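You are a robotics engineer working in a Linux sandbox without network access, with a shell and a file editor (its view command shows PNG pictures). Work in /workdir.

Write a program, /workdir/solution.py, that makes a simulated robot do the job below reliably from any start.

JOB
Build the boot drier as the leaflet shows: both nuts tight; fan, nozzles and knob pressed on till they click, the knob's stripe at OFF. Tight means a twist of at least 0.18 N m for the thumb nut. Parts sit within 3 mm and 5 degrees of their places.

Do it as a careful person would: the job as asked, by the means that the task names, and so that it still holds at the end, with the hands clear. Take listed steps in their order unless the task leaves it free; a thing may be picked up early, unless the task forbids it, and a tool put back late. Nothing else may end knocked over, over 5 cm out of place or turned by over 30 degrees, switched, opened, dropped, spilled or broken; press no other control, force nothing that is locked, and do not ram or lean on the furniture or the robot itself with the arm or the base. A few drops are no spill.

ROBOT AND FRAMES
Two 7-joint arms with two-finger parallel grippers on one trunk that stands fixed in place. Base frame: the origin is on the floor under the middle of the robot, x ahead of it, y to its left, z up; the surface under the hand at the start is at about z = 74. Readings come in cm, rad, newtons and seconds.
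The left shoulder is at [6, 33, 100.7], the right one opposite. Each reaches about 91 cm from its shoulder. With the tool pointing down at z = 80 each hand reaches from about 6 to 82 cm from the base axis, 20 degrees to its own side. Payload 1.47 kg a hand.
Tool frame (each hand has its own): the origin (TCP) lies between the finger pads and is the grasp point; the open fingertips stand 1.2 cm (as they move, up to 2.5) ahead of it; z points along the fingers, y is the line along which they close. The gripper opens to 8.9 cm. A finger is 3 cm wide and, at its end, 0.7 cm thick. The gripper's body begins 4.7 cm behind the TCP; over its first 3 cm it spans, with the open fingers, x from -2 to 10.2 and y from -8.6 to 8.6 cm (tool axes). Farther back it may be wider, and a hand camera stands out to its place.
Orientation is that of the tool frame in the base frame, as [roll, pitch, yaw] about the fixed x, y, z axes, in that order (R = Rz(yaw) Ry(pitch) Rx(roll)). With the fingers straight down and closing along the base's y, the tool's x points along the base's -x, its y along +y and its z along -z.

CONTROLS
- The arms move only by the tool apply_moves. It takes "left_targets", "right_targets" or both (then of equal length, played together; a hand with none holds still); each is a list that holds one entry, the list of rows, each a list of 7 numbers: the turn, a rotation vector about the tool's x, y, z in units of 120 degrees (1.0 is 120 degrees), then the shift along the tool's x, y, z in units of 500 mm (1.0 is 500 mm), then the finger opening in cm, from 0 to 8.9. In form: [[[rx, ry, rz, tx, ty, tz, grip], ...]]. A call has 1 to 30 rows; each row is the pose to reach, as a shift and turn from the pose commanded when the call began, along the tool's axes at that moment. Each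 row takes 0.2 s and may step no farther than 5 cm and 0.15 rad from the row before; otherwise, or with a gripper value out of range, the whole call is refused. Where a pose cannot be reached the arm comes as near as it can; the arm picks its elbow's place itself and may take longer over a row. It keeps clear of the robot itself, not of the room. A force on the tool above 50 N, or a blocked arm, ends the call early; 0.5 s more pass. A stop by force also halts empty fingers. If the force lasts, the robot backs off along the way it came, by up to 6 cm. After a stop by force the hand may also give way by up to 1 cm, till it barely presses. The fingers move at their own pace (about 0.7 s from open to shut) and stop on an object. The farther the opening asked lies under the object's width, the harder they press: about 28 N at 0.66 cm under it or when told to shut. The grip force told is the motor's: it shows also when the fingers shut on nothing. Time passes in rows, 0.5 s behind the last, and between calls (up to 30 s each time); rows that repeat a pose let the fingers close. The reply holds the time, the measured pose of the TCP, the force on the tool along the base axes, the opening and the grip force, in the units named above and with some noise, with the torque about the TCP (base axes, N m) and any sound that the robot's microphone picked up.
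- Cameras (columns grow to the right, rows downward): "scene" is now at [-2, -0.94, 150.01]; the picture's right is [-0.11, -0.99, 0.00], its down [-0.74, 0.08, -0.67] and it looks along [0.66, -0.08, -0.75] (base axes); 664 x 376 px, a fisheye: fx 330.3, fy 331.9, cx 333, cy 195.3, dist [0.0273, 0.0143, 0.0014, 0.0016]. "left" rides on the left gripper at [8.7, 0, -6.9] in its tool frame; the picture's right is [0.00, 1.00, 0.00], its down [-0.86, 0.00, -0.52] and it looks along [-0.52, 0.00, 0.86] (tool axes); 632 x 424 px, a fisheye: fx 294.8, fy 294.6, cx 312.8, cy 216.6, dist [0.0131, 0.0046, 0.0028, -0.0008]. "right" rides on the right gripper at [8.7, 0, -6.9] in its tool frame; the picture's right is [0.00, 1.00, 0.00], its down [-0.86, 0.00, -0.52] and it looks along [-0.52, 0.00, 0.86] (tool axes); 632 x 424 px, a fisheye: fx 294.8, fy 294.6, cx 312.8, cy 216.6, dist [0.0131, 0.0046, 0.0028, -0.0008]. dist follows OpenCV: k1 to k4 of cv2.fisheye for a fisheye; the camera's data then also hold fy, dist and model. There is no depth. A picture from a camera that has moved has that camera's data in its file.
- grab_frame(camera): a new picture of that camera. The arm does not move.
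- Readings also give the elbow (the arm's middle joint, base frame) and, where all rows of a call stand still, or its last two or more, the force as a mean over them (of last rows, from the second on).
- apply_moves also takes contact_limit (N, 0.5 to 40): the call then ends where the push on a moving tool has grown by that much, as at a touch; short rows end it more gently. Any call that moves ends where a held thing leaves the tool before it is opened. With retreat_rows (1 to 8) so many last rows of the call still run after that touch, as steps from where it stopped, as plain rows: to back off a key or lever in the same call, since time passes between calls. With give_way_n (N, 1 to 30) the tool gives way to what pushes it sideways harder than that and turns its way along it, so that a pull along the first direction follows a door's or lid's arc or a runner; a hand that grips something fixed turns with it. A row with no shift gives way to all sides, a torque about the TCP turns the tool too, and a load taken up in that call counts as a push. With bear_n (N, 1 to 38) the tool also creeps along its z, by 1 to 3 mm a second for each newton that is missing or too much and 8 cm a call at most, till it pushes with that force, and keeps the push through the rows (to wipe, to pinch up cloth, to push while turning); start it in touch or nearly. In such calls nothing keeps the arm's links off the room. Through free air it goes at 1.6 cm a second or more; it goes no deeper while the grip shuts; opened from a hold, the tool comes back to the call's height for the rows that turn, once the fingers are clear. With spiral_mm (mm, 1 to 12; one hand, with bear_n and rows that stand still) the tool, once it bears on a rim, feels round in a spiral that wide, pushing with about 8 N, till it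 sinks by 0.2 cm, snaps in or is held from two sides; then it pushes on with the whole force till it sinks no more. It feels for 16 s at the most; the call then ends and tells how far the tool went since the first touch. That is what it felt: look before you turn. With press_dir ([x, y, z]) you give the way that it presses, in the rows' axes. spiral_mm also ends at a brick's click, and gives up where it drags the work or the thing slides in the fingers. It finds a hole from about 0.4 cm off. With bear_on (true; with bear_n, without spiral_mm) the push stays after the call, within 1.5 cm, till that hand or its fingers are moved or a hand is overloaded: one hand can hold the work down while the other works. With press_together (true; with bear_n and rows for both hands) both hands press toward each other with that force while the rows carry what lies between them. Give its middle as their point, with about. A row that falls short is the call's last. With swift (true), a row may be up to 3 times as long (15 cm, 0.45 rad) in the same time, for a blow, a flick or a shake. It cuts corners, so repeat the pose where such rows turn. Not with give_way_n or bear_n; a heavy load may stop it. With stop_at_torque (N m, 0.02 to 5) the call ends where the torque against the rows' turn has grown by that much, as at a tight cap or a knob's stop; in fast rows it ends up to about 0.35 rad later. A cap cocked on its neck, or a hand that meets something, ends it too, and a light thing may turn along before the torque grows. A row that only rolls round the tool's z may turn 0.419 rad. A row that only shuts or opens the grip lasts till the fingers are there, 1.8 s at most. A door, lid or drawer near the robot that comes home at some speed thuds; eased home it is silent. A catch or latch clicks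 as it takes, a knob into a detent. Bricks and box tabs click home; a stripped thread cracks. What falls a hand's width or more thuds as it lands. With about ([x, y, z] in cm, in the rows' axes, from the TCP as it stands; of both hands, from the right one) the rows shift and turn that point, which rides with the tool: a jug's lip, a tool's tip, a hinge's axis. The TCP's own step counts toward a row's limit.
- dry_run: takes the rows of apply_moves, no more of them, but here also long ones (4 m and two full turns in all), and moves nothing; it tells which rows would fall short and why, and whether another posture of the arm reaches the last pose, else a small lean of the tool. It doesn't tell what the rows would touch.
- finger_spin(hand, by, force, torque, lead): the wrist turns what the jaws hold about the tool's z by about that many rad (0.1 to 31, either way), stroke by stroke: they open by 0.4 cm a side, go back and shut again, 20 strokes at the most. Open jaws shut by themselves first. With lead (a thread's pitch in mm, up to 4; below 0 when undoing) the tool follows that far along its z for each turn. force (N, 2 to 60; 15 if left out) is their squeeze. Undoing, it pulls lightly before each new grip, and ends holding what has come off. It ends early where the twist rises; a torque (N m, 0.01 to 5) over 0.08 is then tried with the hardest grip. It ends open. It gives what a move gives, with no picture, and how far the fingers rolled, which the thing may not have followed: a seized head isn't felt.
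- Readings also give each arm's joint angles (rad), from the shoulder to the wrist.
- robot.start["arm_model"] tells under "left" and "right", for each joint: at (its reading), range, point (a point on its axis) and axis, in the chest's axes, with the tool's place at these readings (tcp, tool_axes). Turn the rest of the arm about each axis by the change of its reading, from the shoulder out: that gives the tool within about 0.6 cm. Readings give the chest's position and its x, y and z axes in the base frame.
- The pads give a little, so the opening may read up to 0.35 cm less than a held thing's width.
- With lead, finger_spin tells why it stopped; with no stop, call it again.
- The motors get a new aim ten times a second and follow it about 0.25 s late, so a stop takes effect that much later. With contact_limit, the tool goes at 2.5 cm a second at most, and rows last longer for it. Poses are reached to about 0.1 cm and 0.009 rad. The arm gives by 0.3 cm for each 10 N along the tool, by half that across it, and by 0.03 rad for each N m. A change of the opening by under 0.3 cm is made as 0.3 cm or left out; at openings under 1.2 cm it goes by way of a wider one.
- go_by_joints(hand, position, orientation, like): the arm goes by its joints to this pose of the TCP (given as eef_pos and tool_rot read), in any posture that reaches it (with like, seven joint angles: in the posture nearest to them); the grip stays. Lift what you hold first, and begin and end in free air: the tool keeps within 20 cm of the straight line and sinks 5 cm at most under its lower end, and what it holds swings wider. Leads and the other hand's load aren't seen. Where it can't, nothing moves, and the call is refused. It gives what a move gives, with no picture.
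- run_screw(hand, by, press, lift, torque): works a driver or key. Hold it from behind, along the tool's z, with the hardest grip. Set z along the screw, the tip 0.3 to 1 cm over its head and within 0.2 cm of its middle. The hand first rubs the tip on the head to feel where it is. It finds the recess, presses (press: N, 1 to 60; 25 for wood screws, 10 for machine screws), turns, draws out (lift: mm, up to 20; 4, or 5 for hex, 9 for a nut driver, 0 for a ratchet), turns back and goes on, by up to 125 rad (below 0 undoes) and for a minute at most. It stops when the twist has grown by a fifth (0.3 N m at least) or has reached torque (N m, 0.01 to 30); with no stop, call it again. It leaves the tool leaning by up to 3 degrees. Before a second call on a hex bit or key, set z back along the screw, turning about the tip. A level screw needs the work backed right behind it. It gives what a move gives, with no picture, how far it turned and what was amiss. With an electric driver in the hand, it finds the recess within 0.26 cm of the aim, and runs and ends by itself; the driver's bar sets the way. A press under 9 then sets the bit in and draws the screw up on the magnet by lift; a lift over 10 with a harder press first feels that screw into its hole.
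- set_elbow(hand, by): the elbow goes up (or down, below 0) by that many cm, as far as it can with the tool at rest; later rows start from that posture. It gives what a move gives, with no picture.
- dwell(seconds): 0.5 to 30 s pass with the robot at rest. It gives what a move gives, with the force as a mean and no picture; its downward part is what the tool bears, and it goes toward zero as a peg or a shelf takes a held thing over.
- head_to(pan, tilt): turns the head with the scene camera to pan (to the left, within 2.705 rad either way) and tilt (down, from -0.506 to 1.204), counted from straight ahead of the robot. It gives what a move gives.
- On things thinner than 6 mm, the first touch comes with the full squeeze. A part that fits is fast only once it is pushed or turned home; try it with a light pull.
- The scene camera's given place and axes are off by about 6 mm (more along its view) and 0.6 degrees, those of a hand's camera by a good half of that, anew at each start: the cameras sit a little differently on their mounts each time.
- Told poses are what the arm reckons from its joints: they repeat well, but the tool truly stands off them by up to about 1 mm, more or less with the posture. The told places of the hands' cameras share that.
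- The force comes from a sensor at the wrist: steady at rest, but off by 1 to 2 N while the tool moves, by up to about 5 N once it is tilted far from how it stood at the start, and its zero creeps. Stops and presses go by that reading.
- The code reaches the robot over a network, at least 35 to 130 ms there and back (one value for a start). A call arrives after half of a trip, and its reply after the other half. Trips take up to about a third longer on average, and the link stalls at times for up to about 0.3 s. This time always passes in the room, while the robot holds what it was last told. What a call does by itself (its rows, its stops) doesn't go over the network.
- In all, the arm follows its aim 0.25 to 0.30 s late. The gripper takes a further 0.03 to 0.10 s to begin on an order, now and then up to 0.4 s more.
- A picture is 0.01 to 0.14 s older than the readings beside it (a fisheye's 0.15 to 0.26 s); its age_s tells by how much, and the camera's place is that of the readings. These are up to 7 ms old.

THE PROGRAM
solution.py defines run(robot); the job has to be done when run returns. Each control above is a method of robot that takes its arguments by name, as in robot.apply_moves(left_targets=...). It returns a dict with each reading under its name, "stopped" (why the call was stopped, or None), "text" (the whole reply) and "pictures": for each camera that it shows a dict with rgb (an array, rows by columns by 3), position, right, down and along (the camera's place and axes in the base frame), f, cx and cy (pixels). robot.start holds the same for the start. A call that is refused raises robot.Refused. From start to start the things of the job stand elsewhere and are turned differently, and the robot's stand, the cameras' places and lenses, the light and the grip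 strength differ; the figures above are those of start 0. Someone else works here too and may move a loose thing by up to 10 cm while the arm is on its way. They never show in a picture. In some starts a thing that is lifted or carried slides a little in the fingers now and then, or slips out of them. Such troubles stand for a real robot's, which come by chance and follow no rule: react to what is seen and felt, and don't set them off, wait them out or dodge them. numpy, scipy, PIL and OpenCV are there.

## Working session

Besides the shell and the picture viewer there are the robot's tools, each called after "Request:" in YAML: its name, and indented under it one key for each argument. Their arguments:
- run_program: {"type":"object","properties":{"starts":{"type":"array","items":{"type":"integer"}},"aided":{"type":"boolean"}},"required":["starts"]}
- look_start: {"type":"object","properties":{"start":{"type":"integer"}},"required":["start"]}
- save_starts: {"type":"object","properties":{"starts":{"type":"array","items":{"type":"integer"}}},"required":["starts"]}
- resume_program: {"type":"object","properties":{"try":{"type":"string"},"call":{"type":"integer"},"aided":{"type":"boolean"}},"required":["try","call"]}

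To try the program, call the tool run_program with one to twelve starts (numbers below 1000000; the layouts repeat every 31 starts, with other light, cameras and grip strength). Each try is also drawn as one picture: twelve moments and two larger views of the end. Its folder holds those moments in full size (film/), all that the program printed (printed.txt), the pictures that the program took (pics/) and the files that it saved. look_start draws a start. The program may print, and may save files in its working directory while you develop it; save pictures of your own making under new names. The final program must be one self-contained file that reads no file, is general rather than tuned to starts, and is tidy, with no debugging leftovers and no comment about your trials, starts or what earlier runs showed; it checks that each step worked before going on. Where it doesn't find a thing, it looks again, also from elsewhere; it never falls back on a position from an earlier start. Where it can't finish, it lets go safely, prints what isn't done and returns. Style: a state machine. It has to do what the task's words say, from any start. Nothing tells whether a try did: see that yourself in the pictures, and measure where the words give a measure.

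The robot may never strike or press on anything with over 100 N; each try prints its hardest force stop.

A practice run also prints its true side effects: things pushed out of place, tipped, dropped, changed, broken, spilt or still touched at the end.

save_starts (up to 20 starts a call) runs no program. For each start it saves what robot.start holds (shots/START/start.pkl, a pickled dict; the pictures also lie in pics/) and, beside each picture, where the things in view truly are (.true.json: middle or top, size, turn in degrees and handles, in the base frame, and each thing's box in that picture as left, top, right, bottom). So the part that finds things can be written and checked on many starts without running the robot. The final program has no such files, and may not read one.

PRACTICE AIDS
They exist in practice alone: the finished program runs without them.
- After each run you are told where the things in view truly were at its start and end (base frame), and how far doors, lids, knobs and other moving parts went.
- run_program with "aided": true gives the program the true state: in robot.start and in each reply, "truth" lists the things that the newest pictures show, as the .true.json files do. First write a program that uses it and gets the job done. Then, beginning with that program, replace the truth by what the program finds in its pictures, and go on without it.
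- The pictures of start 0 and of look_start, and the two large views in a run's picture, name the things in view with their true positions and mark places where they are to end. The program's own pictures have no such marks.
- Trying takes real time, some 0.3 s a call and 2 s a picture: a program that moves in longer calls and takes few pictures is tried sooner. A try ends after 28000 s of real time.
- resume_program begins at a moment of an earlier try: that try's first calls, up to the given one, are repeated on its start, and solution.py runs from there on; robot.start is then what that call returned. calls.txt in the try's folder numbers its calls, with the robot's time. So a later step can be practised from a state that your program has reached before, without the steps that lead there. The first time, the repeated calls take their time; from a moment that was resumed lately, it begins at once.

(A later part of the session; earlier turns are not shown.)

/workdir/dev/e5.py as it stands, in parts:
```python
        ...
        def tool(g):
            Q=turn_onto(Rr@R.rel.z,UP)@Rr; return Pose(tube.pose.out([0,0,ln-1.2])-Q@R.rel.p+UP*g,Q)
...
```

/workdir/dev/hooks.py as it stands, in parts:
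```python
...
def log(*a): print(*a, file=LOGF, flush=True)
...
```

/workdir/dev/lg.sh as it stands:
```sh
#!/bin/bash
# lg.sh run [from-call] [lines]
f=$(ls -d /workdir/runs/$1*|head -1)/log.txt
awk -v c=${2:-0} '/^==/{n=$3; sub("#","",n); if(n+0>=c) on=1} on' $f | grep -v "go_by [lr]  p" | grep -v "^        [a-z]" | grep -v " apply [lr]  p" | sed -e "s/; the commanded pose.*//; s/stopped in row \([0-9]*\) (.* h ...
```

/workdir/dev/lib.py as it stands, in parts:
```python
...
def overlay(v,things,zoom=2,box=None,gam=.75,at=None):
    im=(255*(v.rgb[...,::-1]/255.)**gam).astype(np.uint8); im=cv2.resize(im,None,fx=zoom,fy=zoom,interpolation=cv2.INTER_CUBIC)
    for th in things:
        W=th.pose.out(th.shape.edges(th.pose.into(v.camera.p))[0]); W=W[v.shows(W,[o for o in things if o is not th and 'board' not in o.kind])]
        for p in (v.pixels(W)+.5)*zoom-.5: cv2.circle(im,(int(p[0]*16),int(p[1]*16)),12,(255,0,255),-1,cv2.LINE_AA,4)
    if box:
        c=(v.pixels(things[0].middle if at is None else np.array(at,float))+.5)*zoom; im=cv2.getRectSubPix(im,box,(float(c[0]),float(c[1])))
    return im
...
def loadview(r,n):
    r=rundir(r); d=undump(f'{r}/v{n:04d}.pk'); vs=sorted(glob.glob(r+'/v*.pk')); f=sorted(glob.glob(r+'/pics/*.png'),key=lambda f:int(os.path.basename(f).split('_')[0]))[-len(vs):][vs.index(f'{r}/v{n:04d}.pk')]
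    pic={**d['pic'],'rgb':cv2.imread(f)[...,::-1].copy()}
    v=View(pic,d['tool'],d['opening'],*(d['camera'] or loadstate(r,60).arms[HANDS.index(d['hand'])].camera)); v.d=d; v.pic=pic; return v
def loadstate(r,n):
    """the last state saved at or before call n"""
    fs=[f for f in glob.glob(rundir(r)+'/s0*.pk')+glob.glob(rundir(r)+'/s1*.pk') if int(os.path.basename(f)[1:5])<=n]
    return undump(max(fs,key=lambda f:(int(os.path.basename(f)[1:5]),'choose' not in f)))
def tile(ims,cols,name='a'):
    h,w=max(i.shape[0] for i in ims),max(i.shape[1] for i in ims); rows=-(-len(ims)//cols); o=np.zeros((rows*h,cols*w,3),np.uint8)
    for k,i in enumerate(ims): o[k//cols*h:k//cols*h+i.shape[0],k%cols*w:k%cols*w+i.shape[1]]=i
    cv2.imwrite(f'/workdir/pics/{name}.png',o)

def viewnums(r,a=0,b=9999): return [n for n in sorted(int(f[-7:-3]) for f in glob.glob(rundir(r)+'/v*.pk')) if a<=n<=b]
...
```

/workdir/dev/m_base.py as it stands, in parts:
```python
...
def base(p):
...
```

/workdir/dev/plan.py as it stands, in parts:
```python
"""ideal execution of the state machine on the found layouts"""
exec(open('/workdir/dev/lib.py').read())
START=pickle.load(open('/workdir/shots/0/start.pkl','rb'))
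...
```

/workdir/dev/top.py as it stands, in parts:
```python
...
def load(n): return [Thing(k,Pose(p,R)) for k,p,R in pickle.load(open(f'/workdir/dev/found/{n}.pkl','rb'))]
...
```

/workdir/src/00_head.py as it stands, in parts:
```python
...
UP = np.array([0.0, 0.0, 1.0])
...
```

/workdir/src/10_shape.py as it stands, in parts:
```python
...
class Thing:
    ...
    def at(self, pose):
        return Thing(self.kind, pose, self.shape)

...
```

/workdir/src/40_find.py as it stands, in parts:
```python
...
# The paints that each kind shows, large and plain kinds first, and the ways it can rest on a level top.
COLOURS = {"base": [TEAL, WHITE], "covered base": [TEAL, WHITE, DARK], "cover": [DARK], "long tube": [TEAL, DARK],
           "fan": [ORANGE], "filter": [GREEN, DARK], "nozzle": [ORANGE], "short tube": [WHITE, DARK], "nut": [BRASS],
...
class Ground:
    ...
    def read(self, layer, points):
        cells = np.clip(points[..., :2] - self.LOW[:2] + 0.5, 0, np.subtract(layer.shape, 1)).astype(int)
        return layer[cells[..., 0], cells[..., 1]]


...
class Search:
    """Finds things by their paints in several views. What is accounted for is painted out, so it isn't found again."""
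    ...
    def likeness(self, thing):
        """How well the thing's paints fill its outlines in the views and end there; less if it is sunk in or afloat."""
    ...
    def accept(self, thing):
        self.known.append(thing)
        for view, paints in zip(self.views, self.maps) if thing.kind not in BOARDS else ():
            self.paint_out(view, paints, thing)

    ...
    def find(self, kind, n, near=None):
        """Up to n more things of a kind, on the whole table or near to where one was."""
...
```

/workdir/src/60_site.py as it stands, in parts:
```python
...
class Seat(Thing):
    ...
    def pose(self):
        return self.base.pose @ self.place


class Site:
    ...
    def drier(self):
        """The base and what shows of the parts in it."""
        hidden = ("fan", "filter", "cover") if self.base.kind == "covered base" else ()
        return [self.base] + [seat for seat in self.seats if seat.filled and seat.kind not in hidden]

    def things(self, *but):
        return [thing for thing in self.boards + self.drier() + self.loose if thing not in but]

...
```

```bash
cd /workdir && cat src/20_view.py src/30_fit.py; sed -n 66,200p src/15_parts.py
```

```text
# ---------------------------------------------------------------- pictures

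# log(R/G) and log(B/G) of each paint, from glare to shade, in a light that gives the table's wood WOOD_TINT.
WOOD_TINT = np.array([0.306, -0.422])
TINTS = {WOOD: [(0.31, -0.44), (0.33, -0.52)], PALE: [(0.2, -0.25), (0.24, -0.31)],
         ORANGE: [(0.54, -0.45), (0.58, -0.8), (0.66, -1.2), (0.78, -1.7), (0.9, -2.4)],
         BRASS: [(0.08, -0.6), (0.22, -0.88), (0.28, -1.25), (0.3, -1.8)], TEAL: [(-0.33, -0.05), (-0.7, -0.02)],
         GREEN: [(-0.3, -0.32), (-0.6, -0.55)], GREY: [(0.0, 0.0), (0.06, -0.13)]}


def paint_tables():
    """The paint of each tint, how well a pixel's paint speaks for a surface's, and which pixels a surface may give."""
    grid = np.stack(np.meshgrid(*[np.arange(-128, 128) / 50] * 2, indexing="ij"), -1)
    gaps = [np.min([np.linalg.norm((grid - tint) * [2, 1], axis=-1) for tint in tints], 0) for tints in TINTS.values()]
    like = np.eye(len(PAINTS), dtype=np.float32)
    like[:, [WOOD, PALE]] = -1
    like[WHITE, [WOOD, PALE]] = -0.6, 0.25
    like[DARK, PALE] = 0
    like[[ORANGE, BRASS], GLOW] = 0.8
    like[TEAL, [GREEN, GREY, DARK]] = 0.7, 0.2, 0.4
    like[WHITE:NONE, WHITE:NONE] = [[1, 0.7, 0], [0.7, 1, 0.7], [-0.3, 0.7, 1]]
    like[[WOOD, NONE]] = 0
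    accounts = like > 0.3
    accounts[NONE] = accounts[:, [GREY, DARK]] = accounts[[GREEN, ORANGE], BRASS] = accounts[DARK, WHITE] = True
    return np.uint8(np.where(np.min(gaps, 0) < 1.1, np.take(list(TINTS), np.argmin(gaps, 0)), NONE)), like, accounts


PAINT_OF_TINT, LIKE, ACCOUNTS_FOR = paint_tables()


class View:
    """One picture of a hand camera. mount is the camera's pose on the tool, wood the table's colour in it."""

    def __init__(self, picture, tool, opening, mount, wood):
        self.tool, self.camera = tool, tool @ mount
        self.focal = np.array([picture["f"], picture["fy"]])
        self.centre = np.array([picture["cx"], picture["cy"]])
        self.lens = np.r_[picture["dist"][::-1], 1.0]
        self.rgb = picture["rgb"]
        self.size = np.array(self.rgb.shape[1::-1])
        self.blinds = [Thing("gripper", tool, gripper_shape(round(opening * 5) / 5))]
        soft = cv2.GaussianBlur(self.rgb.astype(np.float32), (0, 0), 0.8)
        shade = np.log((soft + 2) / np.float32(wood))
        tint = np.clip((shade[..., ::2] - shade[..., 1:2] + WOOD_TINT) * 50 + 128.5, 0, 255).astype(np.uint8)
        self.paints = PAINT_OF_TINT[tint[..., 0], tint[..., 1]]
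        clipped = (soft[..., 0] > 243) & np.isin(self.paints, (WOOD, PALE, BRASS))
        self.paints[clipped] = np.where(shade[clipped, 2] - shade[clipped, 1] < -0.17, GLOW, PALE)
        grey, light = self.paints == GREY, shade[..., 1]
        self.paints[grey & (light > 0.15)] = WHITE
        self.paints[(grey & (light < -0.3)) | (shade.max(2) < -1.7)] = DARK

    def smooth(self):
        return cv2.GaussianBlur(self.rgb.astype(np.float32), (0, 0), 0.6)

    def pixels(self, points):
        q = self.camera.into(points)
        r = np.sqrt(q[..., 0] ** 2 + q[..., 1] ** 2) + 1e-9
        t = np.minimum(np.arctan2(r, q[..., 2]), 1.6)
        return self.centre + q[..., :2] * self.focal * (t * np.polyval(self.lens, t * t) / r)[..., None]

    def cells(self, points):
        """The flat index of the pixel of each point; points outside of the picture get a border pixel."""
        uv = np.clip(self.pixels(points) + 0.5, 0, self.size - 1).astype(np.int32)
        return uv[..., 1] * self.size[0] + uv[..., 0]

    def rays(self, pixels):
        q = (np.asarray(pixels, float) - self.centre) / self.focal
        t = bent = np.linalg.norm(q, axis=-1, keepdims=True) + 1e-9
        for _ in range(5):
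            t = bent / np.polyval(self.lens, t * t)
        return np.concatenate([np.sin(t) * q / bent, np.cos(t)], -1) @ self.camera.R.T

    def drawn(self, thing, border):
        """A window of the picture around the thing, and in it the thing's paints on a ground of WOOD."""
        eye, outlines = thing.pose.into(self.camera.p), []
        for paint, points in sorted(thing.shape.pieces, key=lambda piece: -np.linalg.norm(piece[1].mean(0) - eye)):
            uv = self.pixels(thing.pose.out(points))
            uv = uv[(np.abs(uv - self.size / 2) < self.size / 2 + 40).all(1)]
            if len(uv):
                outlines.append((paint, cv2.convexHull(np.int32(16 * uv))))
        corners = np.concatenate([outline[:, 0] // 16 for _, outline in outlines] or [[(0, 0)]])
        low = np.clip(corners.min(0) - border, 0, self.size - 1)
        high = np.clip(corners.max(0) + border, low + 1, self.size)
        canvas = np.full((high - low)[::-1], WOOD, np.uint8)
        for paint, outline in outlines:
            cv2.fillConvexPoly(canvas, np.int32(outline - 16 * low), paint, shift=4)
        return np.s_[low[1]:high[1], low[0]:high[0]], canvas

    def shows(self, points, others=(), grow=0.15):
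        """Which points lie in the picture, hidden neither by the gripper nor by the other things."""
        uv = self.pixels(points)
        seen = ((uv > 6) & (uv < self.size - 7)).all(1)
        seen &= np.linalg.norm((uv - self.centre) / self.focal, axis=1) < 1.03
        for thing in [*self.blinds, *others]:
            seen[seen] = ~thing.hides(points[seen], self.camera.p, grow)
        return seen


def sample(image, uv, how=cv2.INTER_LINEAR):
    """The image at an (n, m) table of pixel places."""
    uv = uv.astype(np.float32)
    return cv2.remap(image, uv[..., 0], uv[..., 1], how, borderMode=cv2.BORDER_REPLICATE)


def edge_evidence(view, thing, others, reach):
    """For each visible edge point of the thing: how its picture moves with it, and the edges seen across it."""
    points, along, outward, paint = thing.shape.edges(thing.pose.into(view.camera.p))
    points = thing.pose.out(points)
    seen = view.shows(points, others)
    if seen.sum() < 6:
        return None
    points, paint = points[seen], paint[seen]
    uv = view.pixels(points)
    slope = np.moveaxis(view.pixels(points + 0.01 * np.eye(3)[:, None]) - uv, 0, 2) / 0.01
    tangent, out = ((slope @ (way[seen] @ thing.pose.R.T)[..., None])[..., 0] for way in (along, outward))
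    tangent = unit(tangent)
    normal = tangent[:, ::-1] * [1, -1]
    outline = (normal * out).sum(1, keepdims=True)
    normal = np.where(outline < 0, -normal, normal)
    offsets = np.arange(-reach - 2, reach + 2.1, 0.5)
    line = uv[:, None] + offsets[:, None] * normal[:, None]
    colours = sum(sample(view.smooth, line + k * tangent[:, None]) for k in (-1.2, 0, 1.2)) / 3
    step = np.linalg.norm(colours[:, 2:] - colours[:, :-2], axis=2) / np.sqrt(colours[:, 1:-1].mean(2) / 100 + 0.1)
    step = ndimage.gaussian_filter1d(step, 0.8, axis=1)
    a, b, c = step[:, :-2], step[:, 1:-1], step[:, 2:]
    peak = (b > a) & (b >= c)
    place = np.where(peak, offsets[2:-2] + 0.25 * (a - c) / np.minimum(a - 2 * b + c, -1e-6), 0)
    own = np.clip(1.5 * LIKE[paint[:, None], sample(view.paints, line, cv2.INTER_NEAREST)], 0, 1)
    own = np.pad(ndimage.uniform_filter1d(own, 3, axis=1), ((0, 0), (2, 2)), "edge")
    hint = np.where((outline != 0) & (paint[:, None] != WOOD), (0.15 + 0.85 * own[:, :-8]) * (1 - 0.6 * own[:, 8:]), 1)
    return points, (normal[..., None] * slope).sum(1), place, peak * hint * (b ** 2 / (b ** 2 + 64)) ** 2


def fit(views, thing, slack, others=(), widths=(3, 1.5, 1, 0.7), axes=np.eye(3)):
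    """Moves the thing till its edges lie on those in the views; returns the share of its edges that was found.

    slack is how far it may shift along and turn about the axes, widths how many pixels off an edge is
    still taken, round by round. Each of several views may be a little off as well.
    """
    first, pivot = thing.pose, thing.middle
    wobble = [0.05] * 3 + [0.0015] * 3 if len(views) > 1 else [1e-5] * 6
    prior = np.diag(1 / np.r_[slack, wobble * len(views)] ** 2)
    total, support = np.zeros(len(prior)), 0.0
    for width in widths:
        table = []
        for k, view in enumerate(views):
            evidence = edge_evidence(view, thing, others, int(3 * width + 2))
            if evidence is not None:
                points, push, place, strength = evidence
                J = np.zeros((len(points), len(prior)))
                J[:, :6] = np.hstack([push @ axes, np.cross(points - thing.middle, push) @ axes])
                J[:, 6 + 6 * k:12 + 6 * k] = np.hstack([push, np.cross(points - view.camera.p, push)])
                table.append((J, place + (J[:, :6] @ total[:6])[:, None], strength))
        if not table:
            return 0.0
        J, place, strength = map(np.concatenate, zip(*table))
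        for _ in range(6):
            match = strength * np.exp(-0.5 * ((place - (J @ total)[:, None]) / width) ** 2)
            found = match.sum(1)
            weight = 0.3 * found / (found + 0.15) / max(1.0, width)
            wanted = (match * place).sum(1) / (found + 1e-9)
            total = np.linalg.solve(J.T @ (J * weight[:, None]) + prior, J.T @ (weight * wanted))
        support = float(np.mean(found / (found + 0.15)))
        R = turn(axes @ total[3:6]) @ first.R
        thing.pose = Pose(pivot + axes @ total[:3] - R @ thing.shape.middle, R)
    return support


def calibrate(shots):
    """A hand camera's true pose on the tool, from its open fingers' outline, and the table's colour in its pictures."""
    told = joined([tool.inverse() @ Pose(p["position"], turn(turn_vector(np.transpose([p["right"], p["down"], p["along"]]))))
                   for p, tool, _ in shots])
    mount = Pose(told.p.mean(0), Rotation.from_matrix(told.R.copy()).mean().as_matrix())
    pixels = np.array([picture["rgb"] for picture, _, _ in shots])
    spots = pixels[:, ::4, ::4].reshape(-1, 3) + 2.0
    tint = np.log(spots[:, ::2] / spots[:, 1:2])
    centre = WOOD_TINT
    for reach in (0.2, 0.12, 0.08, 0.08):
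        wooden = (np.abs(tint - centre).max(1) < reach) & (spots[:, 1] > 40) & (spots[:, 0] < 245)
        centre = np.median(tint[wooden], 0)
    wood = np.median(spots[wooden, 1]) * np.exp([centre[0], 0, centre[1]])
    view = View({**shots[0][0], "rgb": np.median(pixels, 0)}, Pose(), WIDE, mount, wood)
    view.blinds = []
    fingers = Thing("fingers", Pose(), FingerOutline(np.mean([opening for _, _, opening in shots]), mount.p))
    view.smooth /= 6
    support = fit([view], fingers, [0.22, 0.22, 0.42, 0.004, 0.004, 0.004], (), (14, 10, 7, 5, 3, 2, 1, 0.7), mount.R)
    return (fingers.pose.inverse() @ mount if support > 0.4 else mount), wood
```

```bash
cd /workdir && cat > /tmp/a.py <<'E'
exec(open('/workdir/dev/lib.py').read())
r='019_start13'
job=loadstate(r,438); site=job.site
ns=viewnums(r,439,466); V=[loadview(r,n) for n in ns]
s=Search(V,site.things(),site.ghosts)
f=s.find('covered base',1); site.base.pose=f[0].pose
for seat in site.drier()[1:]:
    print(seat.kind,seat.pose.p,round(s.likeness(seat),2)); s.accept(seat)
ims=[overlay(v,[t for t in site.drier() if t.kind=='nozzle'],1) for v in V]
tile(ims,3)
E
python3 /tmp/a.py
```

```text
nut [56.    5.08 80.05] 0.63
nut [ 60.94 -13.89  80.05] 0.39
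knob [ 50.36 -13.75  77.95] 0.03
long tube [61.28  1.49 80.05] 0.45
long tube [63.79 -8.19 80.05] 0.3
short tube [53.15 -0.63 80.05] 0.11
short tube [ 55.66 -10.31  80.05] 0.04
nozzle [63.79 -8.19 94.05] 0.13
nozzle [ 55.66 -10.31  89.05] 0.76
```

View /workdir/pics/a.png

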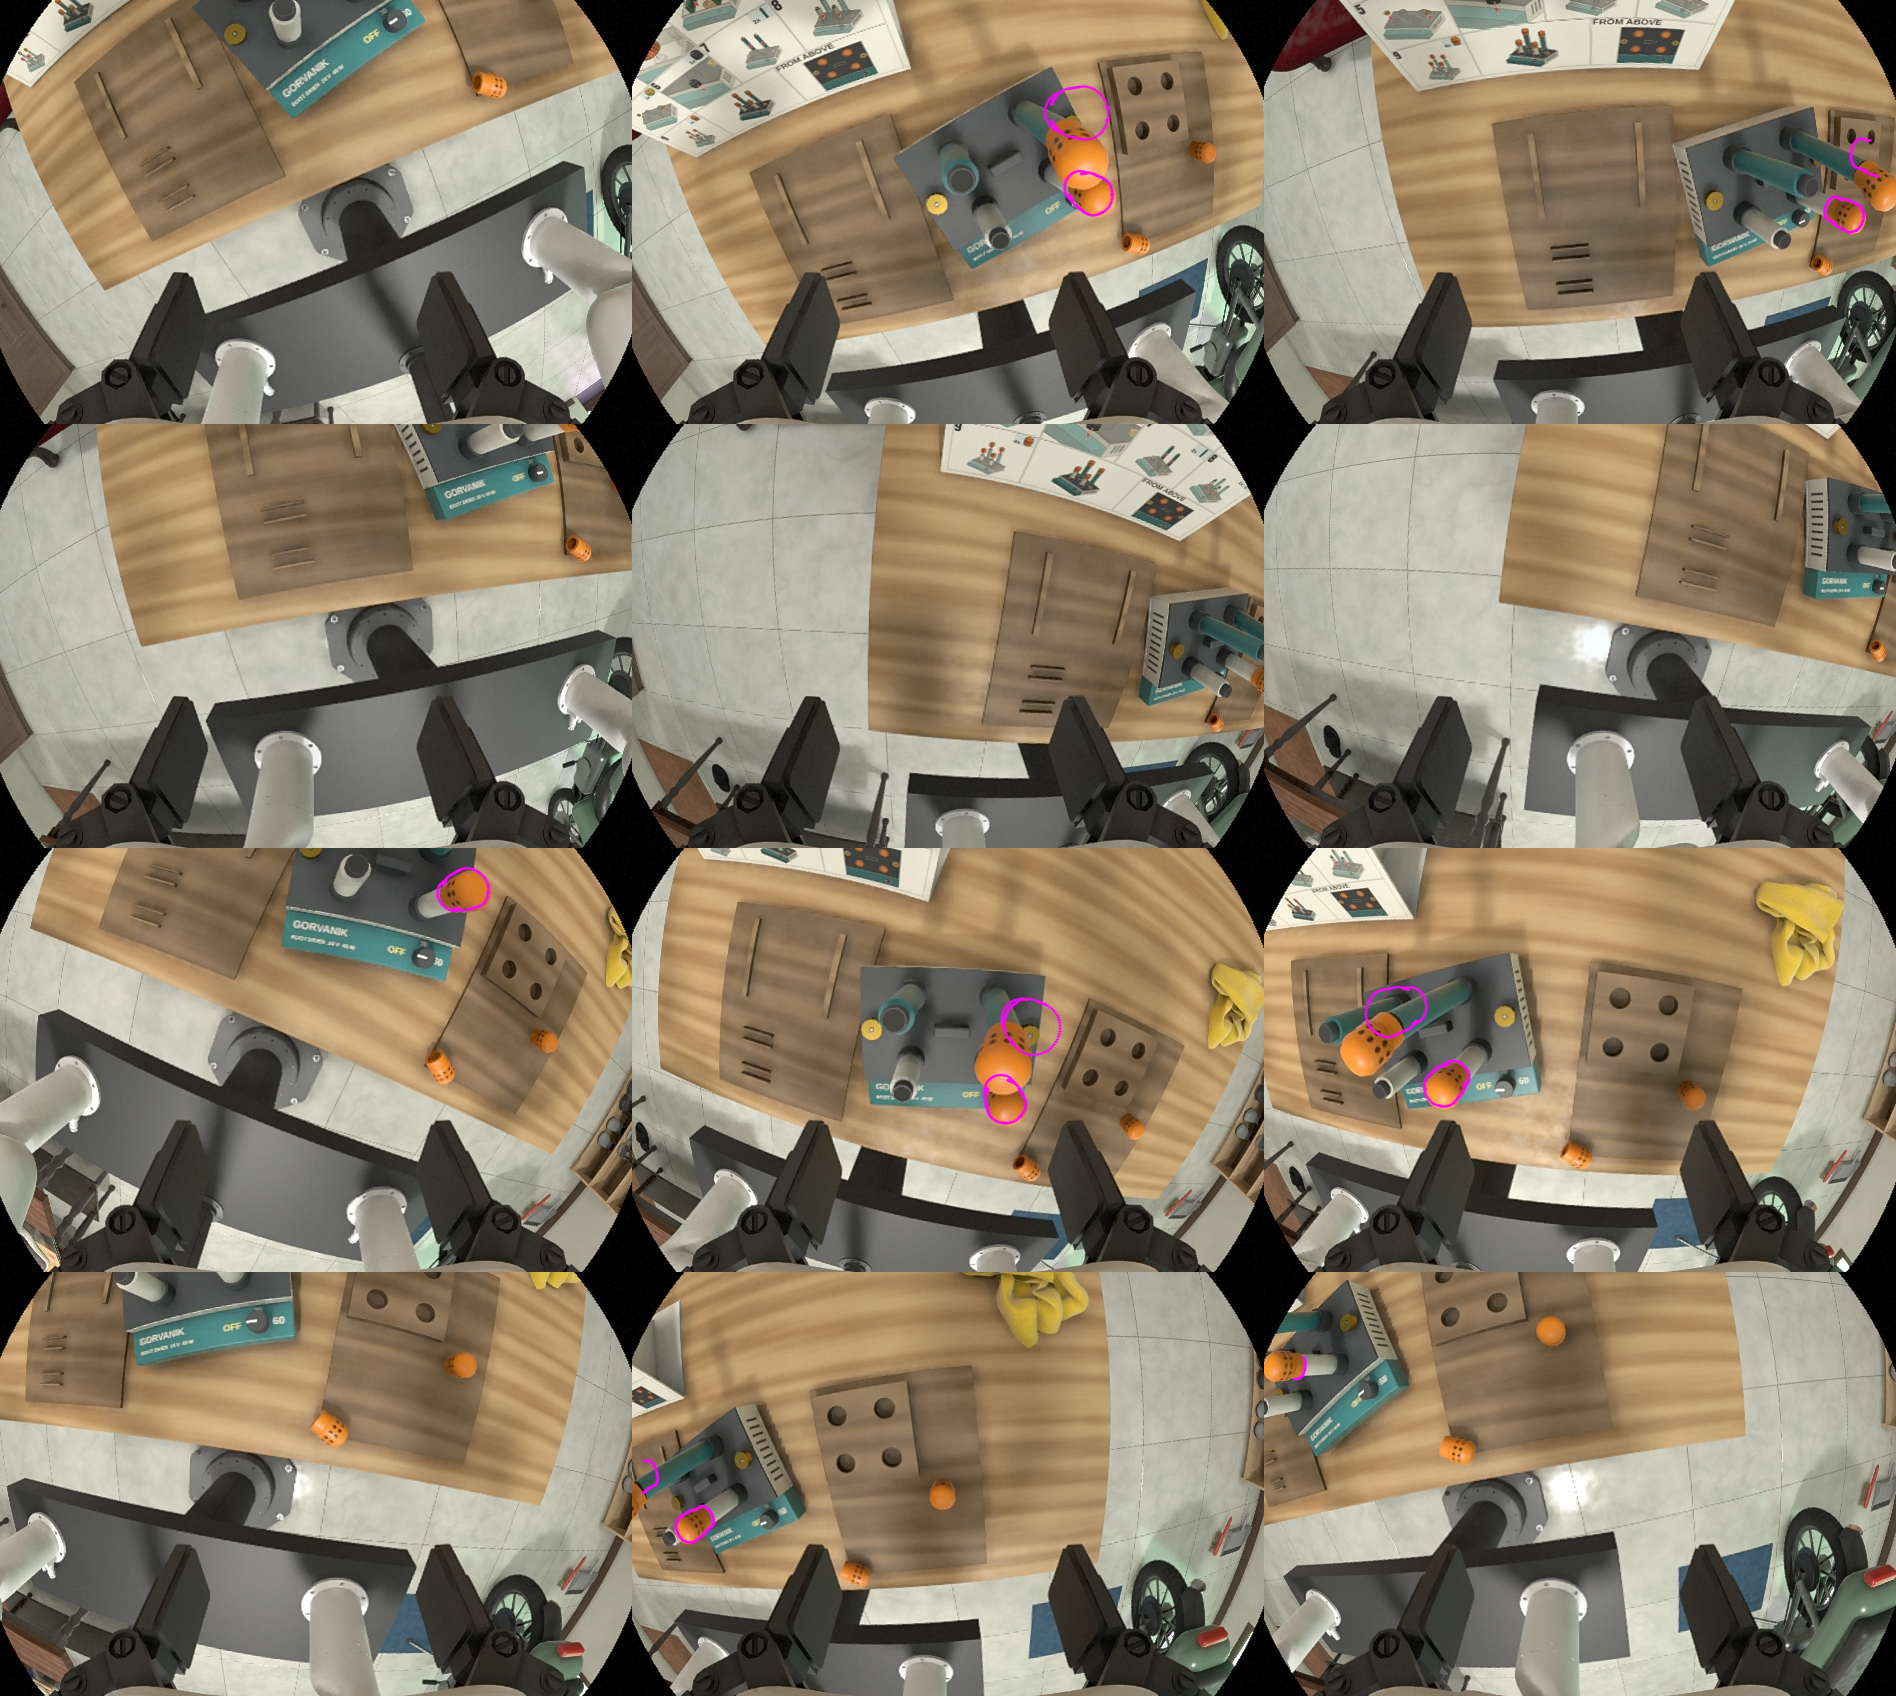

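```bash
cd /workdir && for s in 3 4 6 8 10 11 14 15 16 18 28; do echo "--- $s: $(grep -c '^== pick' runs/019_start$s/log.txt) picks, $(grep -c '^== survey' runs/019_start$s/log.txt) surveys, $(grep '^==' runs/019_start$s/log.txt | tail -1)"; grep -A1 "SNAG\|^== drag" runs/019_start$s/log.txt | grep -v "^--" | paste - - | cut -c1-150; done
```

```text
--- 3: 18 picks, 2 surveys, == finish #475 1227s cpu 234 wall 3596
--- 4: 17 picks, 4 surveys, == finish #579 1451s cpu 278 wall 4376
!! SNAG the long tube doesn't go in	== recover #271 812s cpu 133 wall 2635
!! SNAG the long tube doesn't go in	== recover #349 999s cpu 181 wall 3178
--- 6: 19 picks, 5 surveys, == finish #601 1459s cpu 328 wall 4505
!! SNAG the fingers missed the fan	== recover #54 117s cpu 91 wall 606
!! SNAG the left arm stopped: stopped in row 5 (left hand): the held thing left the tool; the commanded pose is now the measured one	== recover #124 2
!! SNAG the nozzle doesn't go in	== recover #488 1286s cpu 299 wall 4025
--- 8: 18 picks, 3 surveys, == finish #544 1413s cpu 294 wall 4295
!! SNAG the filter has slid too far in the fingers	== recover #154 372s cpu 116 wall 1375
--- 10: 17 picks, 2 surveys, == finish #458 1189s cpu 227 wall 3585
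--- 11: 17 picks, 3 surveys, == finish #544 1400s cpu 266 wall 4314
!! SNAG the nozzle doesn't go in	== recover #372 1064s cpu 192 wall 3341
--- 14: 16 picks, 3 surveys, == finish #460 1168s cpu 257 wall 3546
!! SNAG the fingers missed the knob	== recover #191 648s cpu 131 wall 2143
--- 15: 20 picks, 5 surveys, == finish #632 1585s cpu 323 wall 4518
!! SNAG the left arm stopped: stopped (left hand): the held thing left the tool; the commanded pose is now the measured one	== recover #94 179s cpu 84
!! SNAG the fingers missed the nut	== recover #204 413s cpu 151 wall 1334
!! SNAG the long tube doesn't go in	== recover #387 1104s cpu 217 wall 3210
--- 16: 20 picks, 5 surveys, == finish #624 1556s cpu 302 wall 4577
!! SNAG the left arm stopped: stopped (left hand): the held thing left the tool; the commanded pose is now the measured one	== recover #87 180s cpu 90
!! SNAG the nozzle doesn't go in	== recover #497 1342s cpu 261 wall 4043
!! SNAG the right arm stopped: stopped in row 5 (right hand): the held thing left the tool; the commanded pose is now the measured one	== recover #545
--- 18: 20 picks, 6 surveys, == inspect #661 1691s cpu 382 wall 4788
!! SNAG the filter has slid too far in the fingers	== recover #138 302s cpu 112 wall 1166
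!! SNAG the filter doesn't go in	== recover #243 570s cpu 173 wall 1941
!! SNAG the left arm stopped: stopped (left hand): the held thing left the tool; the commanded pose is now the measured one	== recover #291 668s cpu 2
!! SNAG the left arm stopped: stopped in row 4 (left hand): the held thing left the tool; the commanded pose is now the measured one	== recover #331 7
!! SNAG the right arm stopped: stopped (right hand): the held thing left the tool; the commanded pose is now the measured one	== recover #520 1422s cp
--- 28: 20 picks, 5 surveys, == survey #621 1573s cpu 324 wall 4763
!! SNAG the right arm stopped: stopped in row 5 (right hand): the held thing left the tool; the commanded pose is now the measured one	== recover #160
!! SNAG the right arm fell short	== recover #269 836s cpu 169 wall 2661
!! SNAG the nozzle doesn't go in	== recover #497 1342s cpu 285 wall 4138
```

```bash
cd /workdir && dev/lg.sh 019_start4 238 75 | cut -c1-190 | grep -v "^ height"
```

```text
== carry #239 723s
 #242 727s apply r {cl8} p[53.06 12.02 98.22] F[ 0.1 -0.2 -0.2] w2.81 
 refit_load [0.6s] sup 0.59 best 0.59 shift [ 0.05 -0.03 0.03] turn [-0.01 0.4 0. ] long tube [53.05 12.08 92.6 ] tilt 0.3 yaw -101.5 | err [-0.05 0.08 -0. ] T 0 yaw -16.0
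 confirm [0.2s] True sup [0.62, 0.62] moved [-0.04 -0.05 -0. ] covered base [46.66 6.61 78.25] tilt 0.0 yaw -86.5 | err [-0.04 0.11] T 0 yaw -87.0
 refit_seat [0.2s] sup [0.62, 0.62] goal [53.05 12.01 80.04] moved [-0.04 -0.04 0.01]
 #244 730s apply r {cl6} p[53.07 12.02 96.61] F[ 0.6 0. -0.1] w2.81 
 refit_load [1.0s] sup 0.61 best 0.61 shift [ 0.01 -0. 0. ] turn [ 0.01 0.12 -0. ] long tube [53.06 12.1 90.99] tilt 0.5 yaw -101.5 | err [-0.04 0.1 -0.01] T 0 yaw -16.0
 confirm [0.2s] True sup [0.61, 0.61] moved [ 0.03 0.01 -0.01] covered base [46.69 6.62 78.24] tilt 0.0 yaw -86.5 | err [-0.01 0.11] T 0 yaw -87.0
 refit_seat [0.2s] sup [0.61, 0.61] goal [53.07 12.02 80.04] moved [ 0.03 0.01 -0. ]
 #246 732s apply r {cl6} p[53.08 11.93 95.93] F[ 0.3 -0.3 -0.2] w2.81 
== insert #246 732s
 #247 734s apply r {cl4} p[53.11 11.95 95.66] F[ 0.6 -0.3 0.6] w2.81 TOUCH6
 #248 751s apply r {'bear_n': 10, 'spiral_mm': 3.5} p[53. 11.89 95.63] F[2. 0.9 8. ] w2.77 {'went': [-0.1, -0.08, -0.02]} 
 #250 753s apply r {cl15} p[52.91 11.93 97.82] F[ 0.8 -0.4 -0.4] w2.77 
 #251 754s apply r {cl15} p[53.14 12.01 98.26] F[ 0.5 -0.2 -0.3] w2.77 
== carry #251 754s
 refit_load [0.9s] sup 0.53 best 0.55 shift [ 0.01 -0.03 0.01] turn [ 0.17 -0.13 0. ] long tube [53.11 12.02 92.63] tilt 0.3 yaw -101.6 | err [ 0.01 0.12 -0.07] T 2 yaw -17.0
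 confirm [0.2s] True sup [0.62, 0.62] moved [-0. 0.02 -0. ] covered base [46.69 6.63 78.25] tilt 0.0 yaw -86.6 | err [-0.01 0.13] T 0 yaw -87.0
 refit_seat [0.2s] sup [0.62, 0.62] goal [53.08 12.02 80.04] moved [0.01 0. 0. ]
 #254 758s apply r {cl6} p[53.08 11.99 96.59] F[ 0.4 -0.2 -0.2] w2.77 
 refit_load [1.1s] sup 0.57 best 0.59 shift [-0.08 -0. -0.01] turn [ 0.11 -0.7 0. ] long tube [53.05 11.99 90.96] tilt 0.4 yaw -101.5 | err [ 0.05 0.09 -0.04] T 2 yaw -17.0
 confirm [0.2s] True sup [0.62, 0.62] moved [ 0. -0.02 -0. ] covered base [46.69 6.61 78.25] tilt 0.0 yaw -86.5 | err [-0.01 0.11] T 0 yaw -87.0
 refit_seat [0.3s] sup [0.62, 0.62] goal [53.07 12.02 80.04] moved [-0.01 -0. -0. ]
 #256 760s apply r {cl6} p[53.09 11.98 96. ] F[ 0.3 -0.4 -0.5] w2.77 
== insert #256 760s
 #257 762s apply r {cl4} p[53.11 12. 95.63] F[ 0.5 -0.4 0.6] w2.77 TOUCH6
 #258 779s apply r {'bear_n': 10, 'spiral_mm': 3.5} p[53.12 11.93 95.59] F[-0.2 1.1 7.5] w2.77 {'went': [0.02, -0.07, -0.05]} 
 #260 782s apply r {cl15} p[53.1 11.81 97.76] F[ 0.4 -0.4 -0.4] w2.77 
 #261 783s apply r {cl15} p[53.05 11.99 98.36] F[ 0.4 -0.2 -0.5] w2.77 
== carry #261 783s
 refit_load [1.1s] sup 0.5 best 0.55 shift [ 0.01 -0. 0.02] turn [ 0.08 -0.4 0. ] long tube [53.03 12.07 92.58] tilt 0.4 yaw -101.7 | err [ 0.03 0.27 -0.22] T 3 yaw -18.0
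 confirm [0.2s] True sup [0.62, 0.62] moved [ 0.06 -0.03 -0.01] covered base [46.76 6.58 78.24] tilt 0.0 yaw -86.6 | err [0.05 0.08] T 0 yaw -87.0
 refit_seat [0.3s] sup [0.62, 0.62] goal [53.15 11.97 80.04] moved [ 0.07 -0.04 -0. ]
 #264 787s apply r {cl6} p[53.16 11.88 96.56] F[ 0.4 -0.1 -0.2] w2.77 
 refit_load [1.1s] sup 0.52 best 0.57 shift [-0.01 -0.01 -0.01] turn [ 0.08 -0.19 0. ] long tube [53.13 11.94 90.92] tilt 0.6 yaw -101.7 | err [ 0.03 0.14 -0.18] T 3 yaw -18.0
 confirm [0.2s] True sup [0.62, 0.62] moved [-0.08 0.03 0. ] covered base [46.67 6.62 78.25] tilt 0.0 yaw -86.5 | err [-0.03 0.12] T 0 yaw -87.0
 refit_seat [0.3s] sup [0.62, 0.62] goal [53.06 12.01 80.05] moved [-0.09 0.04 0.01]
 #266 790s apply r {cl6} p[53.05 11.87 95.98] F[ 0.4 -0.4 -0.5] w2.77 
== insert #266 790s
 #267 791s apply r {cl4} p[53.09 11.96 95.6 ] F[ 0.1 -0.2 0.7] w2.77 TOUCH6
 #268 808s apply r {'bear_n': 10, 'spiral_mm': 3.5} p[53.21 12.03 95.53] F[-2.2 0.3 7.5] w2.77 {'went': [0.1, 0.07, -0.06]} 
 #270 811s apply r {cl15} p[53.12 11.72 97.88] F[ 0.4 0. -0.5] w2.77 
 #271 812s apply r {cl15} p[53.07 11.93 98.2 ] F[ 0.1 -0.6 -0.3] w2.77 
!! SNAG the long tube doesn't go in
== recover #271 812s
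 #272 814s apply r {cl15} p[ 53.06 11.91 100.18] F[ 0.2 -0.2 -0.4] w2.77 
 put_down [3.1s] long tube right tool tilt 0/0 from [ 63.97 -20.4 74.9 ] to [66. -5. 74.] spot tilt 0 width 2.78 open 4.0 holdcost 0.0 hold p [-0. 0. 13.18]
== carry #272 814s
 refit_load [1.2s] sup 0.28 best 0.42 shift [-0.34 0.02 -0.01] turn [-0.05 -3.19 -0. ] long tube [65.77 -5.2 84.88] tilt 3.2 yaw -146.6 | err [-0.03 -0.1 -0.22] T 4 yaw -64.0
 #275 822s apply r {cl6} p[65.92 -5.05 88.11] F[ 0.2 0. -0.5] w2.77 
== set_down #275 822s
 #276 824s apply r {cl3} p[65.93 -5.04 87.11] F[ 0.2 -0.1 0. ] w2.77 
== release #276 824s
== survey #278 826s
 take_stock [28.8s] True
== inspect #307 861s
 find_again [1.2s] True moved [ 0.03 -0.05 -0. ] long tube [66.09 -5.03 81.6 ] tilt 0.0 yaw 1.6 | err [ 0.09 -0.03 0. ] T 0 yaw -64.0
 build_in [1.5s] long tube right tool tilt 0/0 from [66.08 -5.03 74. ] to [53.12 12.06 80.05] SEAT width 2.78 open 4.0 holdcost 0.0 hold p [-0. 0. 13.18]
== pick #311 898s
 #314 904s apply r {cl8} p[66.1 -5.11 92.67] F[ 0.2 -0.3 0.4] w4.02 
 confirm [0.1s] True sup [0.47, 0.47] moved [-0.01 0.01 -0. ] long tube [66.08 -5.02 81.6 ] tilt 0.1 yaw -148.4 | err [ 0.08 -0.02 -0. ] T 0 yaw -64.0
 #316 907s apply r {cl6} p[66.06 -5.09 87.22] F[ 0.5 -0.5 0.1] w4.02 
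```

```bash
cd /workdir && cat dev/stat.py; cat > dev/ins.py <<'E'
import re,sys,glob,collections
want=sys.argv[2:] 
for f in sorted(sum([glob.glob(f'/workdir/runs/{g}/log.txt') for g in sys.argv[1].split(',')],[])):
    L=open(f).read().split('\n'); mv=''
    for i,l in enumerate(L):
        if 'build_in' in l: mv=l
        if l.startswith('== insert'):
            j=i+1
            while j<len(L) and not L[j].startswith('=='): j+=1
            B=L[i:j+1]; m=re.search(r'\] ([a-z ]+) (left|right) tool tilt (\S+).* to (\[.*?\]).*width (\S+).*hold p (.*)',mv)
            if not m or (want and m[1] not in want): continue
            hs=[x.split()[-1] for x in B if x.strip().startswith('height')]; hs=[h for k,h in enumerate(hs) if k==0 or h!=hs[k-1]]
            went=re.findall(r"touch': (\[.*?\])",' '.join(B))
            print(f.split('/')[-2],l.split()[2],m[1],m[2][0],m[3],re.sub(' +',' ',m[6]),'h',hs,went,'snap' if 'snap' in ' '.join(B) else '','OK' if B[-1].startswith('== release') else 'FAIL')
E
python3 dev/ins.py '016_*,017_*,018_*,019_*' 'long tube' 'short tube' | awk '{print}' | cut -c1-170
```

```text
import sys
exec(open('/workdir/dev/lib.py').read())
_fit=fit; LAST=[0]
def fit(*a,**k):
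    LAST[0]=_fit(*a,**k); return LAST[0]
_ref=Search.refined
def refined(s,thing,tilt):
    v,t=_ref(s,thing,tilt); t.info=(round(v,2),round(LAST[0],2)); return v,t
Search.refined=refined
_find=Search.find; FOUND=[]
def find(s,*a):
    r=_find(s,*a); FOUND[:]=r; return r
Search.find=find
for r in sorted(glob.glob('/workdir/runs/'+sys.argv[1]))[int(sys.argv[2])::2]:
    fs=sorted(glob.glob(r+'/s*_inspect.pk')); seen=collections.Counter()
    for f in fs:
        n=int(os.path.basename(f)[1:5]); j=undump(f); seen[j.part.kind]+=1
        if seen[j.part.kind]>6: continue
        ns=viewnums(r,n+1)[:2]
        if len(ns)<2: continue
        V=[loadview(r,k) for k in ns]; before=j.part.middle; ok=j.site.find_again(j.part,V)
        T=[np.array(t['centre']) for v in V for t in v.d['truth'] if NAMES.get(t['name'])==j.part.kind]
        e=min([np.linalg.norm(t-j.part.middle) for t in T]+[99])
        print(os.path.basename(r),n,j.part.kind,ok and FOUND[0].info,'err %.2f moved %.1f'%(e,np.linalg.norm(before-j.part.middle)),flush=True)
016_start12 #227 long tube r 0/0 [-0. 0. 13.18] h ['0.03'] []  OK
016_start12 #245 long tube r 15/15 [ 0.25 0. 13.14] h ['0.01'] []  OK
016_start12 #274 short tube r 0/0 [-0. 0. 8.18] h ['2.65', '0.28'] ['[-0.26, 0.12, -2.37]']  OK
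016_start12 #293 short tube r 0/0 [-0. 0. 8.18] h ['0.01'] []  OK
016_start17 #230 long tube r 15/15 [ 0.25 0. 13.14] h ['0.03'] []  OK
016_start17 #248 long tube r 15/15 [ 0.25 0. 13.14] h ['0.00'] []  OK
016_start17 #276 short tube r 0/0 [-0. 0. 8.18] h ['2.45', '0.07'] ['[-0.2, -0.12, -2.36]']  OK
016_start17 #294 short tube r 0/0 [-0. 0. 8.18] h ['2.44', '0.07'] ['[-0.22, -0.17, -2.36]']  OK
016_start2 #231 long tube r 0/0 [-0. 0. 13.18] h ['0.12'] []  OK
016_start2 #248 long tube r 0/0 [-0. 0. 13.18] h ['0.00'] []  OK
016_start2 #275 short tube r 0/0 [-0. 0. 8.18] h ['0.16'] []  OK
016_start2 #292 short tube r 15/15 [0.25 0. 8.14] h ['-0.02'] []  OK
016_start5 #224 long tube r 0/0 [-0. 0. 13.18] h ['2.44', '0.06'] ['[0.11, 0.32, -2.36]']  OK
016_start5 #243 long tube r 15/15 [ 0.25 0. 13.14] h ['-0.06'] []  OK
016_start5 #271 short tube r 0/0 [-0. 0. 8.18] h ['2.51', '0.14'] ['[-0.14, 0.17, -2.37]']  OK
016_start5 #289 short tube r 0/0 [-0. 0. 8.18] h ['0.07'] []  OK
016_start9 #223 long tube r 0/0 [-0. 0. 13.18] h ['0.10'] []  OK
016_start9 #241 long tube r 15/15 [ 0.25 0. 13.14] h ['2.42', '2.35'] ['[-0.04, 0.02, -0.05]']  FAIL
016_start9 #251 long tube r 15/15 [ 0.25 0. 13.14] h ['0.00'] []  OK
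016_start9 #279 short tube r 0/0 [-0. 0. 8.18] h ['2.54', '0.17'] ['[-0.12, 0.05, -2.37]']  OK
016_start9 #298 short tube r 0/0 [-0. 0. 8.18] h ['0.17'] []  OK
018_start0 #448 long tube r 0/0 [-0. 0. 13.18] h ['0.02'] []  OK
018_start0 #465 long tube r 0/0 [-0. 0. 13.18] h ['0.05'] []  OK
018_start0 #490 short tube r 0/0 [-0. 0. 8.18] h ['2.49', '0.14'] ['[0.19, -0.14, 0.01]']  OK
018_start0 #543 short tube r 0/0 [-0. 0. 8.18] h ['2.55', '0.19'] ['[-0.19, -0.19, 0.02]']  OK
018_start19 #275 long tube r 15/15 [ 0.25 0. 13.14] h ['0.12'] []  OK
018_start19 #292 long tube r 15/15 [ 0.25 0. 13.14] h ['2.46', '0.07'] ['[-0.2, 0.09, -2.38]']  OK
018_start19 #320 short tube r 0/0 [-0. 0. 8.18] h ['0.14'] []  OK
018_start19 #337 short tube r 15/15 [0.25 0. 8.14] h ['0.13'] []  OK
018_start20 #333 long tube r 15/15 [ 0.25 0. 13.14] h ['0.02'] []  OK
018_start20 #350 long tube r 15/15 [ 0.25 0. 13.14] h ['-0.02'] []  OK
018_start20 #449 short tube r 0/0 [-0. 0. 8.18] h ['2.42', '0.08'] ['[0.13, -0.32, -2.34]']  OK
018_start20 #468 short tube r 0/90 [2.08 0. 7.2 ] h ['0.16'] []  OK
018_start27 #300 long tube r 15/15 [ 0.25 0. 13.14] h ['-0.05'] []  OK
018_start27 #318 long tube r 15/15 [ 0.25 0. 13.14] h ['-0.04'] []  OK
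018_start27 #344 short tube r 0/0 [-0. 0. 8.18] h ['2.46', '0.09'] ['[0.17, 0.09, -2.36]']  OK
018_start27 #365 short tube l 15/75 [2.01 0. 7.74] h ['2.63', '0.21'] ['[-0.12, 0.16, -2.38]']  OK
018_start29 #251 long tube r 15/15 [ 0.25 0. 13.14] h ['-0.02'] []  OK
018_start29 #269 long tube r 15/15 [ 0.25 0. 13.14] h ['-0.04'] []  OK
018_start29 #296 short tube r 0/0 [-0. 0. 8.18] h ['0.11'] []  OK
018_start29 #313 short tube r 15/15 [0.25 0. 8.14] h ['0.00'] []  OK
018_start3 #268 long tube r 0/0 [-0. 0. 13.18] h ['0.06'] []  OK
018_start3 #286 long tube r 0/0 [-0. 0. 13.18] h ['0.06'] []  OK
018_start3 #322 short tube r 0/0 [-0. 0. 8.18] h ['2.41', '0.06'] ['[-0.24, 0.14, -2.33]']  OK
018_start7 #241 long tube r 0/0 [-0. 0. 13.18] h ['0.03'] []  OK
018_start7 #259 long tube r 0/0 [-0. 0. 13.18] h ['0.10'] []  OK
018_start7 #286 short tube r 0/0 [-0. 0. 8.18] h ['2.38', '-0.00'] ['[-0.04, -0.16, -2.38]']  OK
018_start7 #304 short tube r 15/15 [0.25 0. 8.14] h ['-0.04'] []  OK
019_start10 #244 long tube r 0/0 [-0. 0. 13.18] h ['0.02'] []  OK
019_start10 #262 long tube r 0/0 [-0. 0. 13.18] h ['2.47', '0.10'] ['[0.15, 0.15, -2.37]']  OK
019_start10 #291 short tube r 0/0 [-0. 0. 8.18] h ['2.35', '0.03'] ['[0.04, 0.09, -2.35]']  OK
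019_start10 #309 short tube r 0/0 [-0. 0. 8.18] h ['0.01'] []  OK
019_start11 #247 long tube r 0/0 [-0. 0. 13.18] h ['0.10'] []  OK
019_start11 #265 long tube r 15/15 [ 0.25 0. 13.14] h ['0.03'] []  OK
019_start11 #292 short tube r 0/0 [-0. 0. 8.18] h ['0.04'] []  OK
019_start11 #310 short tube r 0/0 [-0. 0. 8.18] h ['2.37', '0.01'] ['[0.11, 0.01, -0.01]']  OK
019_start13 #298 long tube r 0/0 [-0. 0. 13.18] h ['0.10'] []  OK
019_start13 #316 long tube r 0/0 [-0. 0. 13.18] h ['0.09'] []  OK
019_start13 #343 short tube r 0/0 [-0. 0. 8.18] h ['0.07'] []  OK
019_start13 #359 short tube r 0/0 [-0. 0. 8.18] h ['2.43', '0.08'] ['[0.03, 0.17, -2.36]']  OK
019_start14 #266 long tube r 0/0 [-0. 0. 13.18] h ['0.06'] []  OK
019_start14 #284 long tube r 15/15 [ 0.25 0. 13.14] h ['-0.02'] []  OK
019_start14 #313 short tube r 0/0 [-0. 0. 8.18] h ['0.02'] []  OK
019_start14 #330 short tube r 15/15 [0.25 0. 8.14] h ['-0.00'] []  OK
019_start15 #345 long tube r 15/15 [ 0.25 0. 13.14] h ['0.01'] []  OK
019_start15 #362 long tube r 30/30 [ 0.49 0. 13.05] h ['1.05', '1.03'] ['[-0.06, 0.06, -0.03]']  FAIL
019_start15 #372 long tube r 30/30 [ 0.49 0. 13.05] h ['1.01', '0.95'] ['[0.07, 0.1, -0.03]']  FAIL
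019_start15 #382 long tube r 30/30 [ 0.49 0. 13.05] h ['0.95', '0.92'] ['[-0.05, 0.05, -0.03]']  FAIL
019_start15 #442 long tube r 30/30 [ 0.49 0. 13.05] h ['0.13'] []  OK
019_start15 #468 short tube r 15/15 [0.25 0. 8.14] h ['0.06'] []  OK
019_start15 #484 short tube r 15/15 [0.25 0. 8.14] h ['0.11'] []  OK
019_start16 #311 long tube r 0/0 [-0. 0. 13.18] h ['0.04'] []  OK
019_start16 #328 long tube r 0/0 [-0. 0. 13.18] h ['-0.05'] []  OK
019_start16 #355 short tube r 0/0 [-0. 0. 8.18] h ['0.21'] []  OK
019_start16 #372 short tube r 0/0 [-0. 0. 8.18] h ['0.14'] []  OK
019_start18 #594 long tube r 15/15 [ 0.25 0. 13.14] h ['-0.02'] []  OK
019_start18 #611 long tube r 15/15 [ 0.25 0. 13.14] h ['-0.01'] []  OK
019_start18 #638 short tube r 0/0 [-0. 0. 8.18] h ['2.40', '0.04'] ['[-0.19, 0.17, -2.34]']  OK
019_start18 #657 short tube r 0/90 [2.08 0. 7.2 ] h ['0.09'] []  OK
019_start28 #354 long tube r 0/0 [-0. 0. 13.18] h ['-0.11'] []  OK
019_start28 #371 long tube r 0/0 [-0. 0. 13.18] h ['0.00'] []  OK
019_start28 #398 short tube r 0/0 [-0. 0. 8.18] h ['0.11'] []  OK
019_start28 #416 short tube r 30/30 [0.49 0. 8.05] h ['0.12'] []  OK
019_start3 #271 long tube r 0/0 [-0. 0. 13.18] h ['0.08'] []  OK
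019_start3 #289 long tube r 0/0 [-0. 0. 13.18] h ['0.06'] []  OK
019_start3 #317 short tube r 0/0 [-0. 0. 8.18] h ['0.03'] []  OK
019_start3 #335 short tube r 0/0 [-0. 0. 8.18] h ['0.01'] []  OK
019_start4 #228 long tube r 0/0 [-0. 0. 13.18] h ['0.08'] []  OK
019_start4 #246 long tube r 0/0 [-0. 0. 13.18] h ['2.39', '2.38'] ['[-0.1, -0.08, -0.02]']  FAIL
019_start4 #256 long tube r 0/0 [-0. 0. 13.18] h ['2.36', '2.31'] ['[0.02, -0.07, -0.05]']  FAIL
019_start4 #266 long tube r 0/0 [-0. 0. 13.18] h ['2.31', '2.25'] ['[0.1, 0.07, -0.06]']  FAIL
019_start4 #324 long tube r 0/0 [-0. 0. 13.18] h ['2.42', '2.35'] ['[0.03, -0.07, -0.06]']  FAIL
019_start4 #334 long tube r 0/0 [-0. 0. 13.18] h ['2.33', '2.27'] ['[0.08, 0.06, -0.04]']  FAIL
019_start4 #344 long tube r 0/0 [-0. 0. 13.18] h ['2.37', '2.31'] ['[-0.08, -0.1, -0.02]']  FAIL
019_start4 #401 long tube r 15/15 [ 0.25 0. 13.14] h ['-0.00'] []  OK
019_start4 #429 short tube r 0/0 [-0. 0. 8.18] h ['-0.02'] []  OK
019_start4 #447 short tube r 0/0 [-0. 0. 8.18] h ['2.33', '-0.00'] ['[0.05, -0.08, -0.01]']  OK
019_start6 #328 long tube r 15/15 [ 0.25 0. 13.14] h ['0.02'] []  OK
019_start6 #346 long tube r 15/15 [ 0.25 0. 13.14] h ['0.00'] []  OK
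019_start6 #374 short tube r 0/0 [-0. 0. 8.18] h ['0.05'] []  OK
019_start6 #392 short tube r 15/15 [0.25 0. 8.14] h ['0.01'] []  OK
019_start8 #353 long tube r 0/0 [-0. 0. 13.18] h ['0.05'] []  OK
019_start8 #371 long tube r 15/15 [ 0.25 0. 13.14] h ['0.02'] []  OK
019_start8 #399 short tube r 0/0 [-0. 0. 8.18] h ['0.03'] []  OK
019_start8 #417 short tube r 0/0 [-0. 0. 8.18] h ['0.05'] []  OK
```

```bash
cd /workdir && cat > /tmp/a.py <<'E'
exec(open('/workdir/dev/lib.py').read())
ims=[]
for r,n in (('019_start4',246),('019_start4',401),('018_start3',322)):
    job=loadstate(r,n); v=loadview(r,viewnums(r,0,n)[-1]); held=job.arm.load.at(v.tool@job.arm.load.pose)
    ims+= [overlay(v,[],4,(640,640),at=held.pose.p+3*UP), overlay(v,[held,job.site.base],4,(640,640),at=held.pose.p+3*UP)]
tile(ims[::2]+ims[1::2],3)
E
python3 /tmp/a.py
```

```text
(no output)
```

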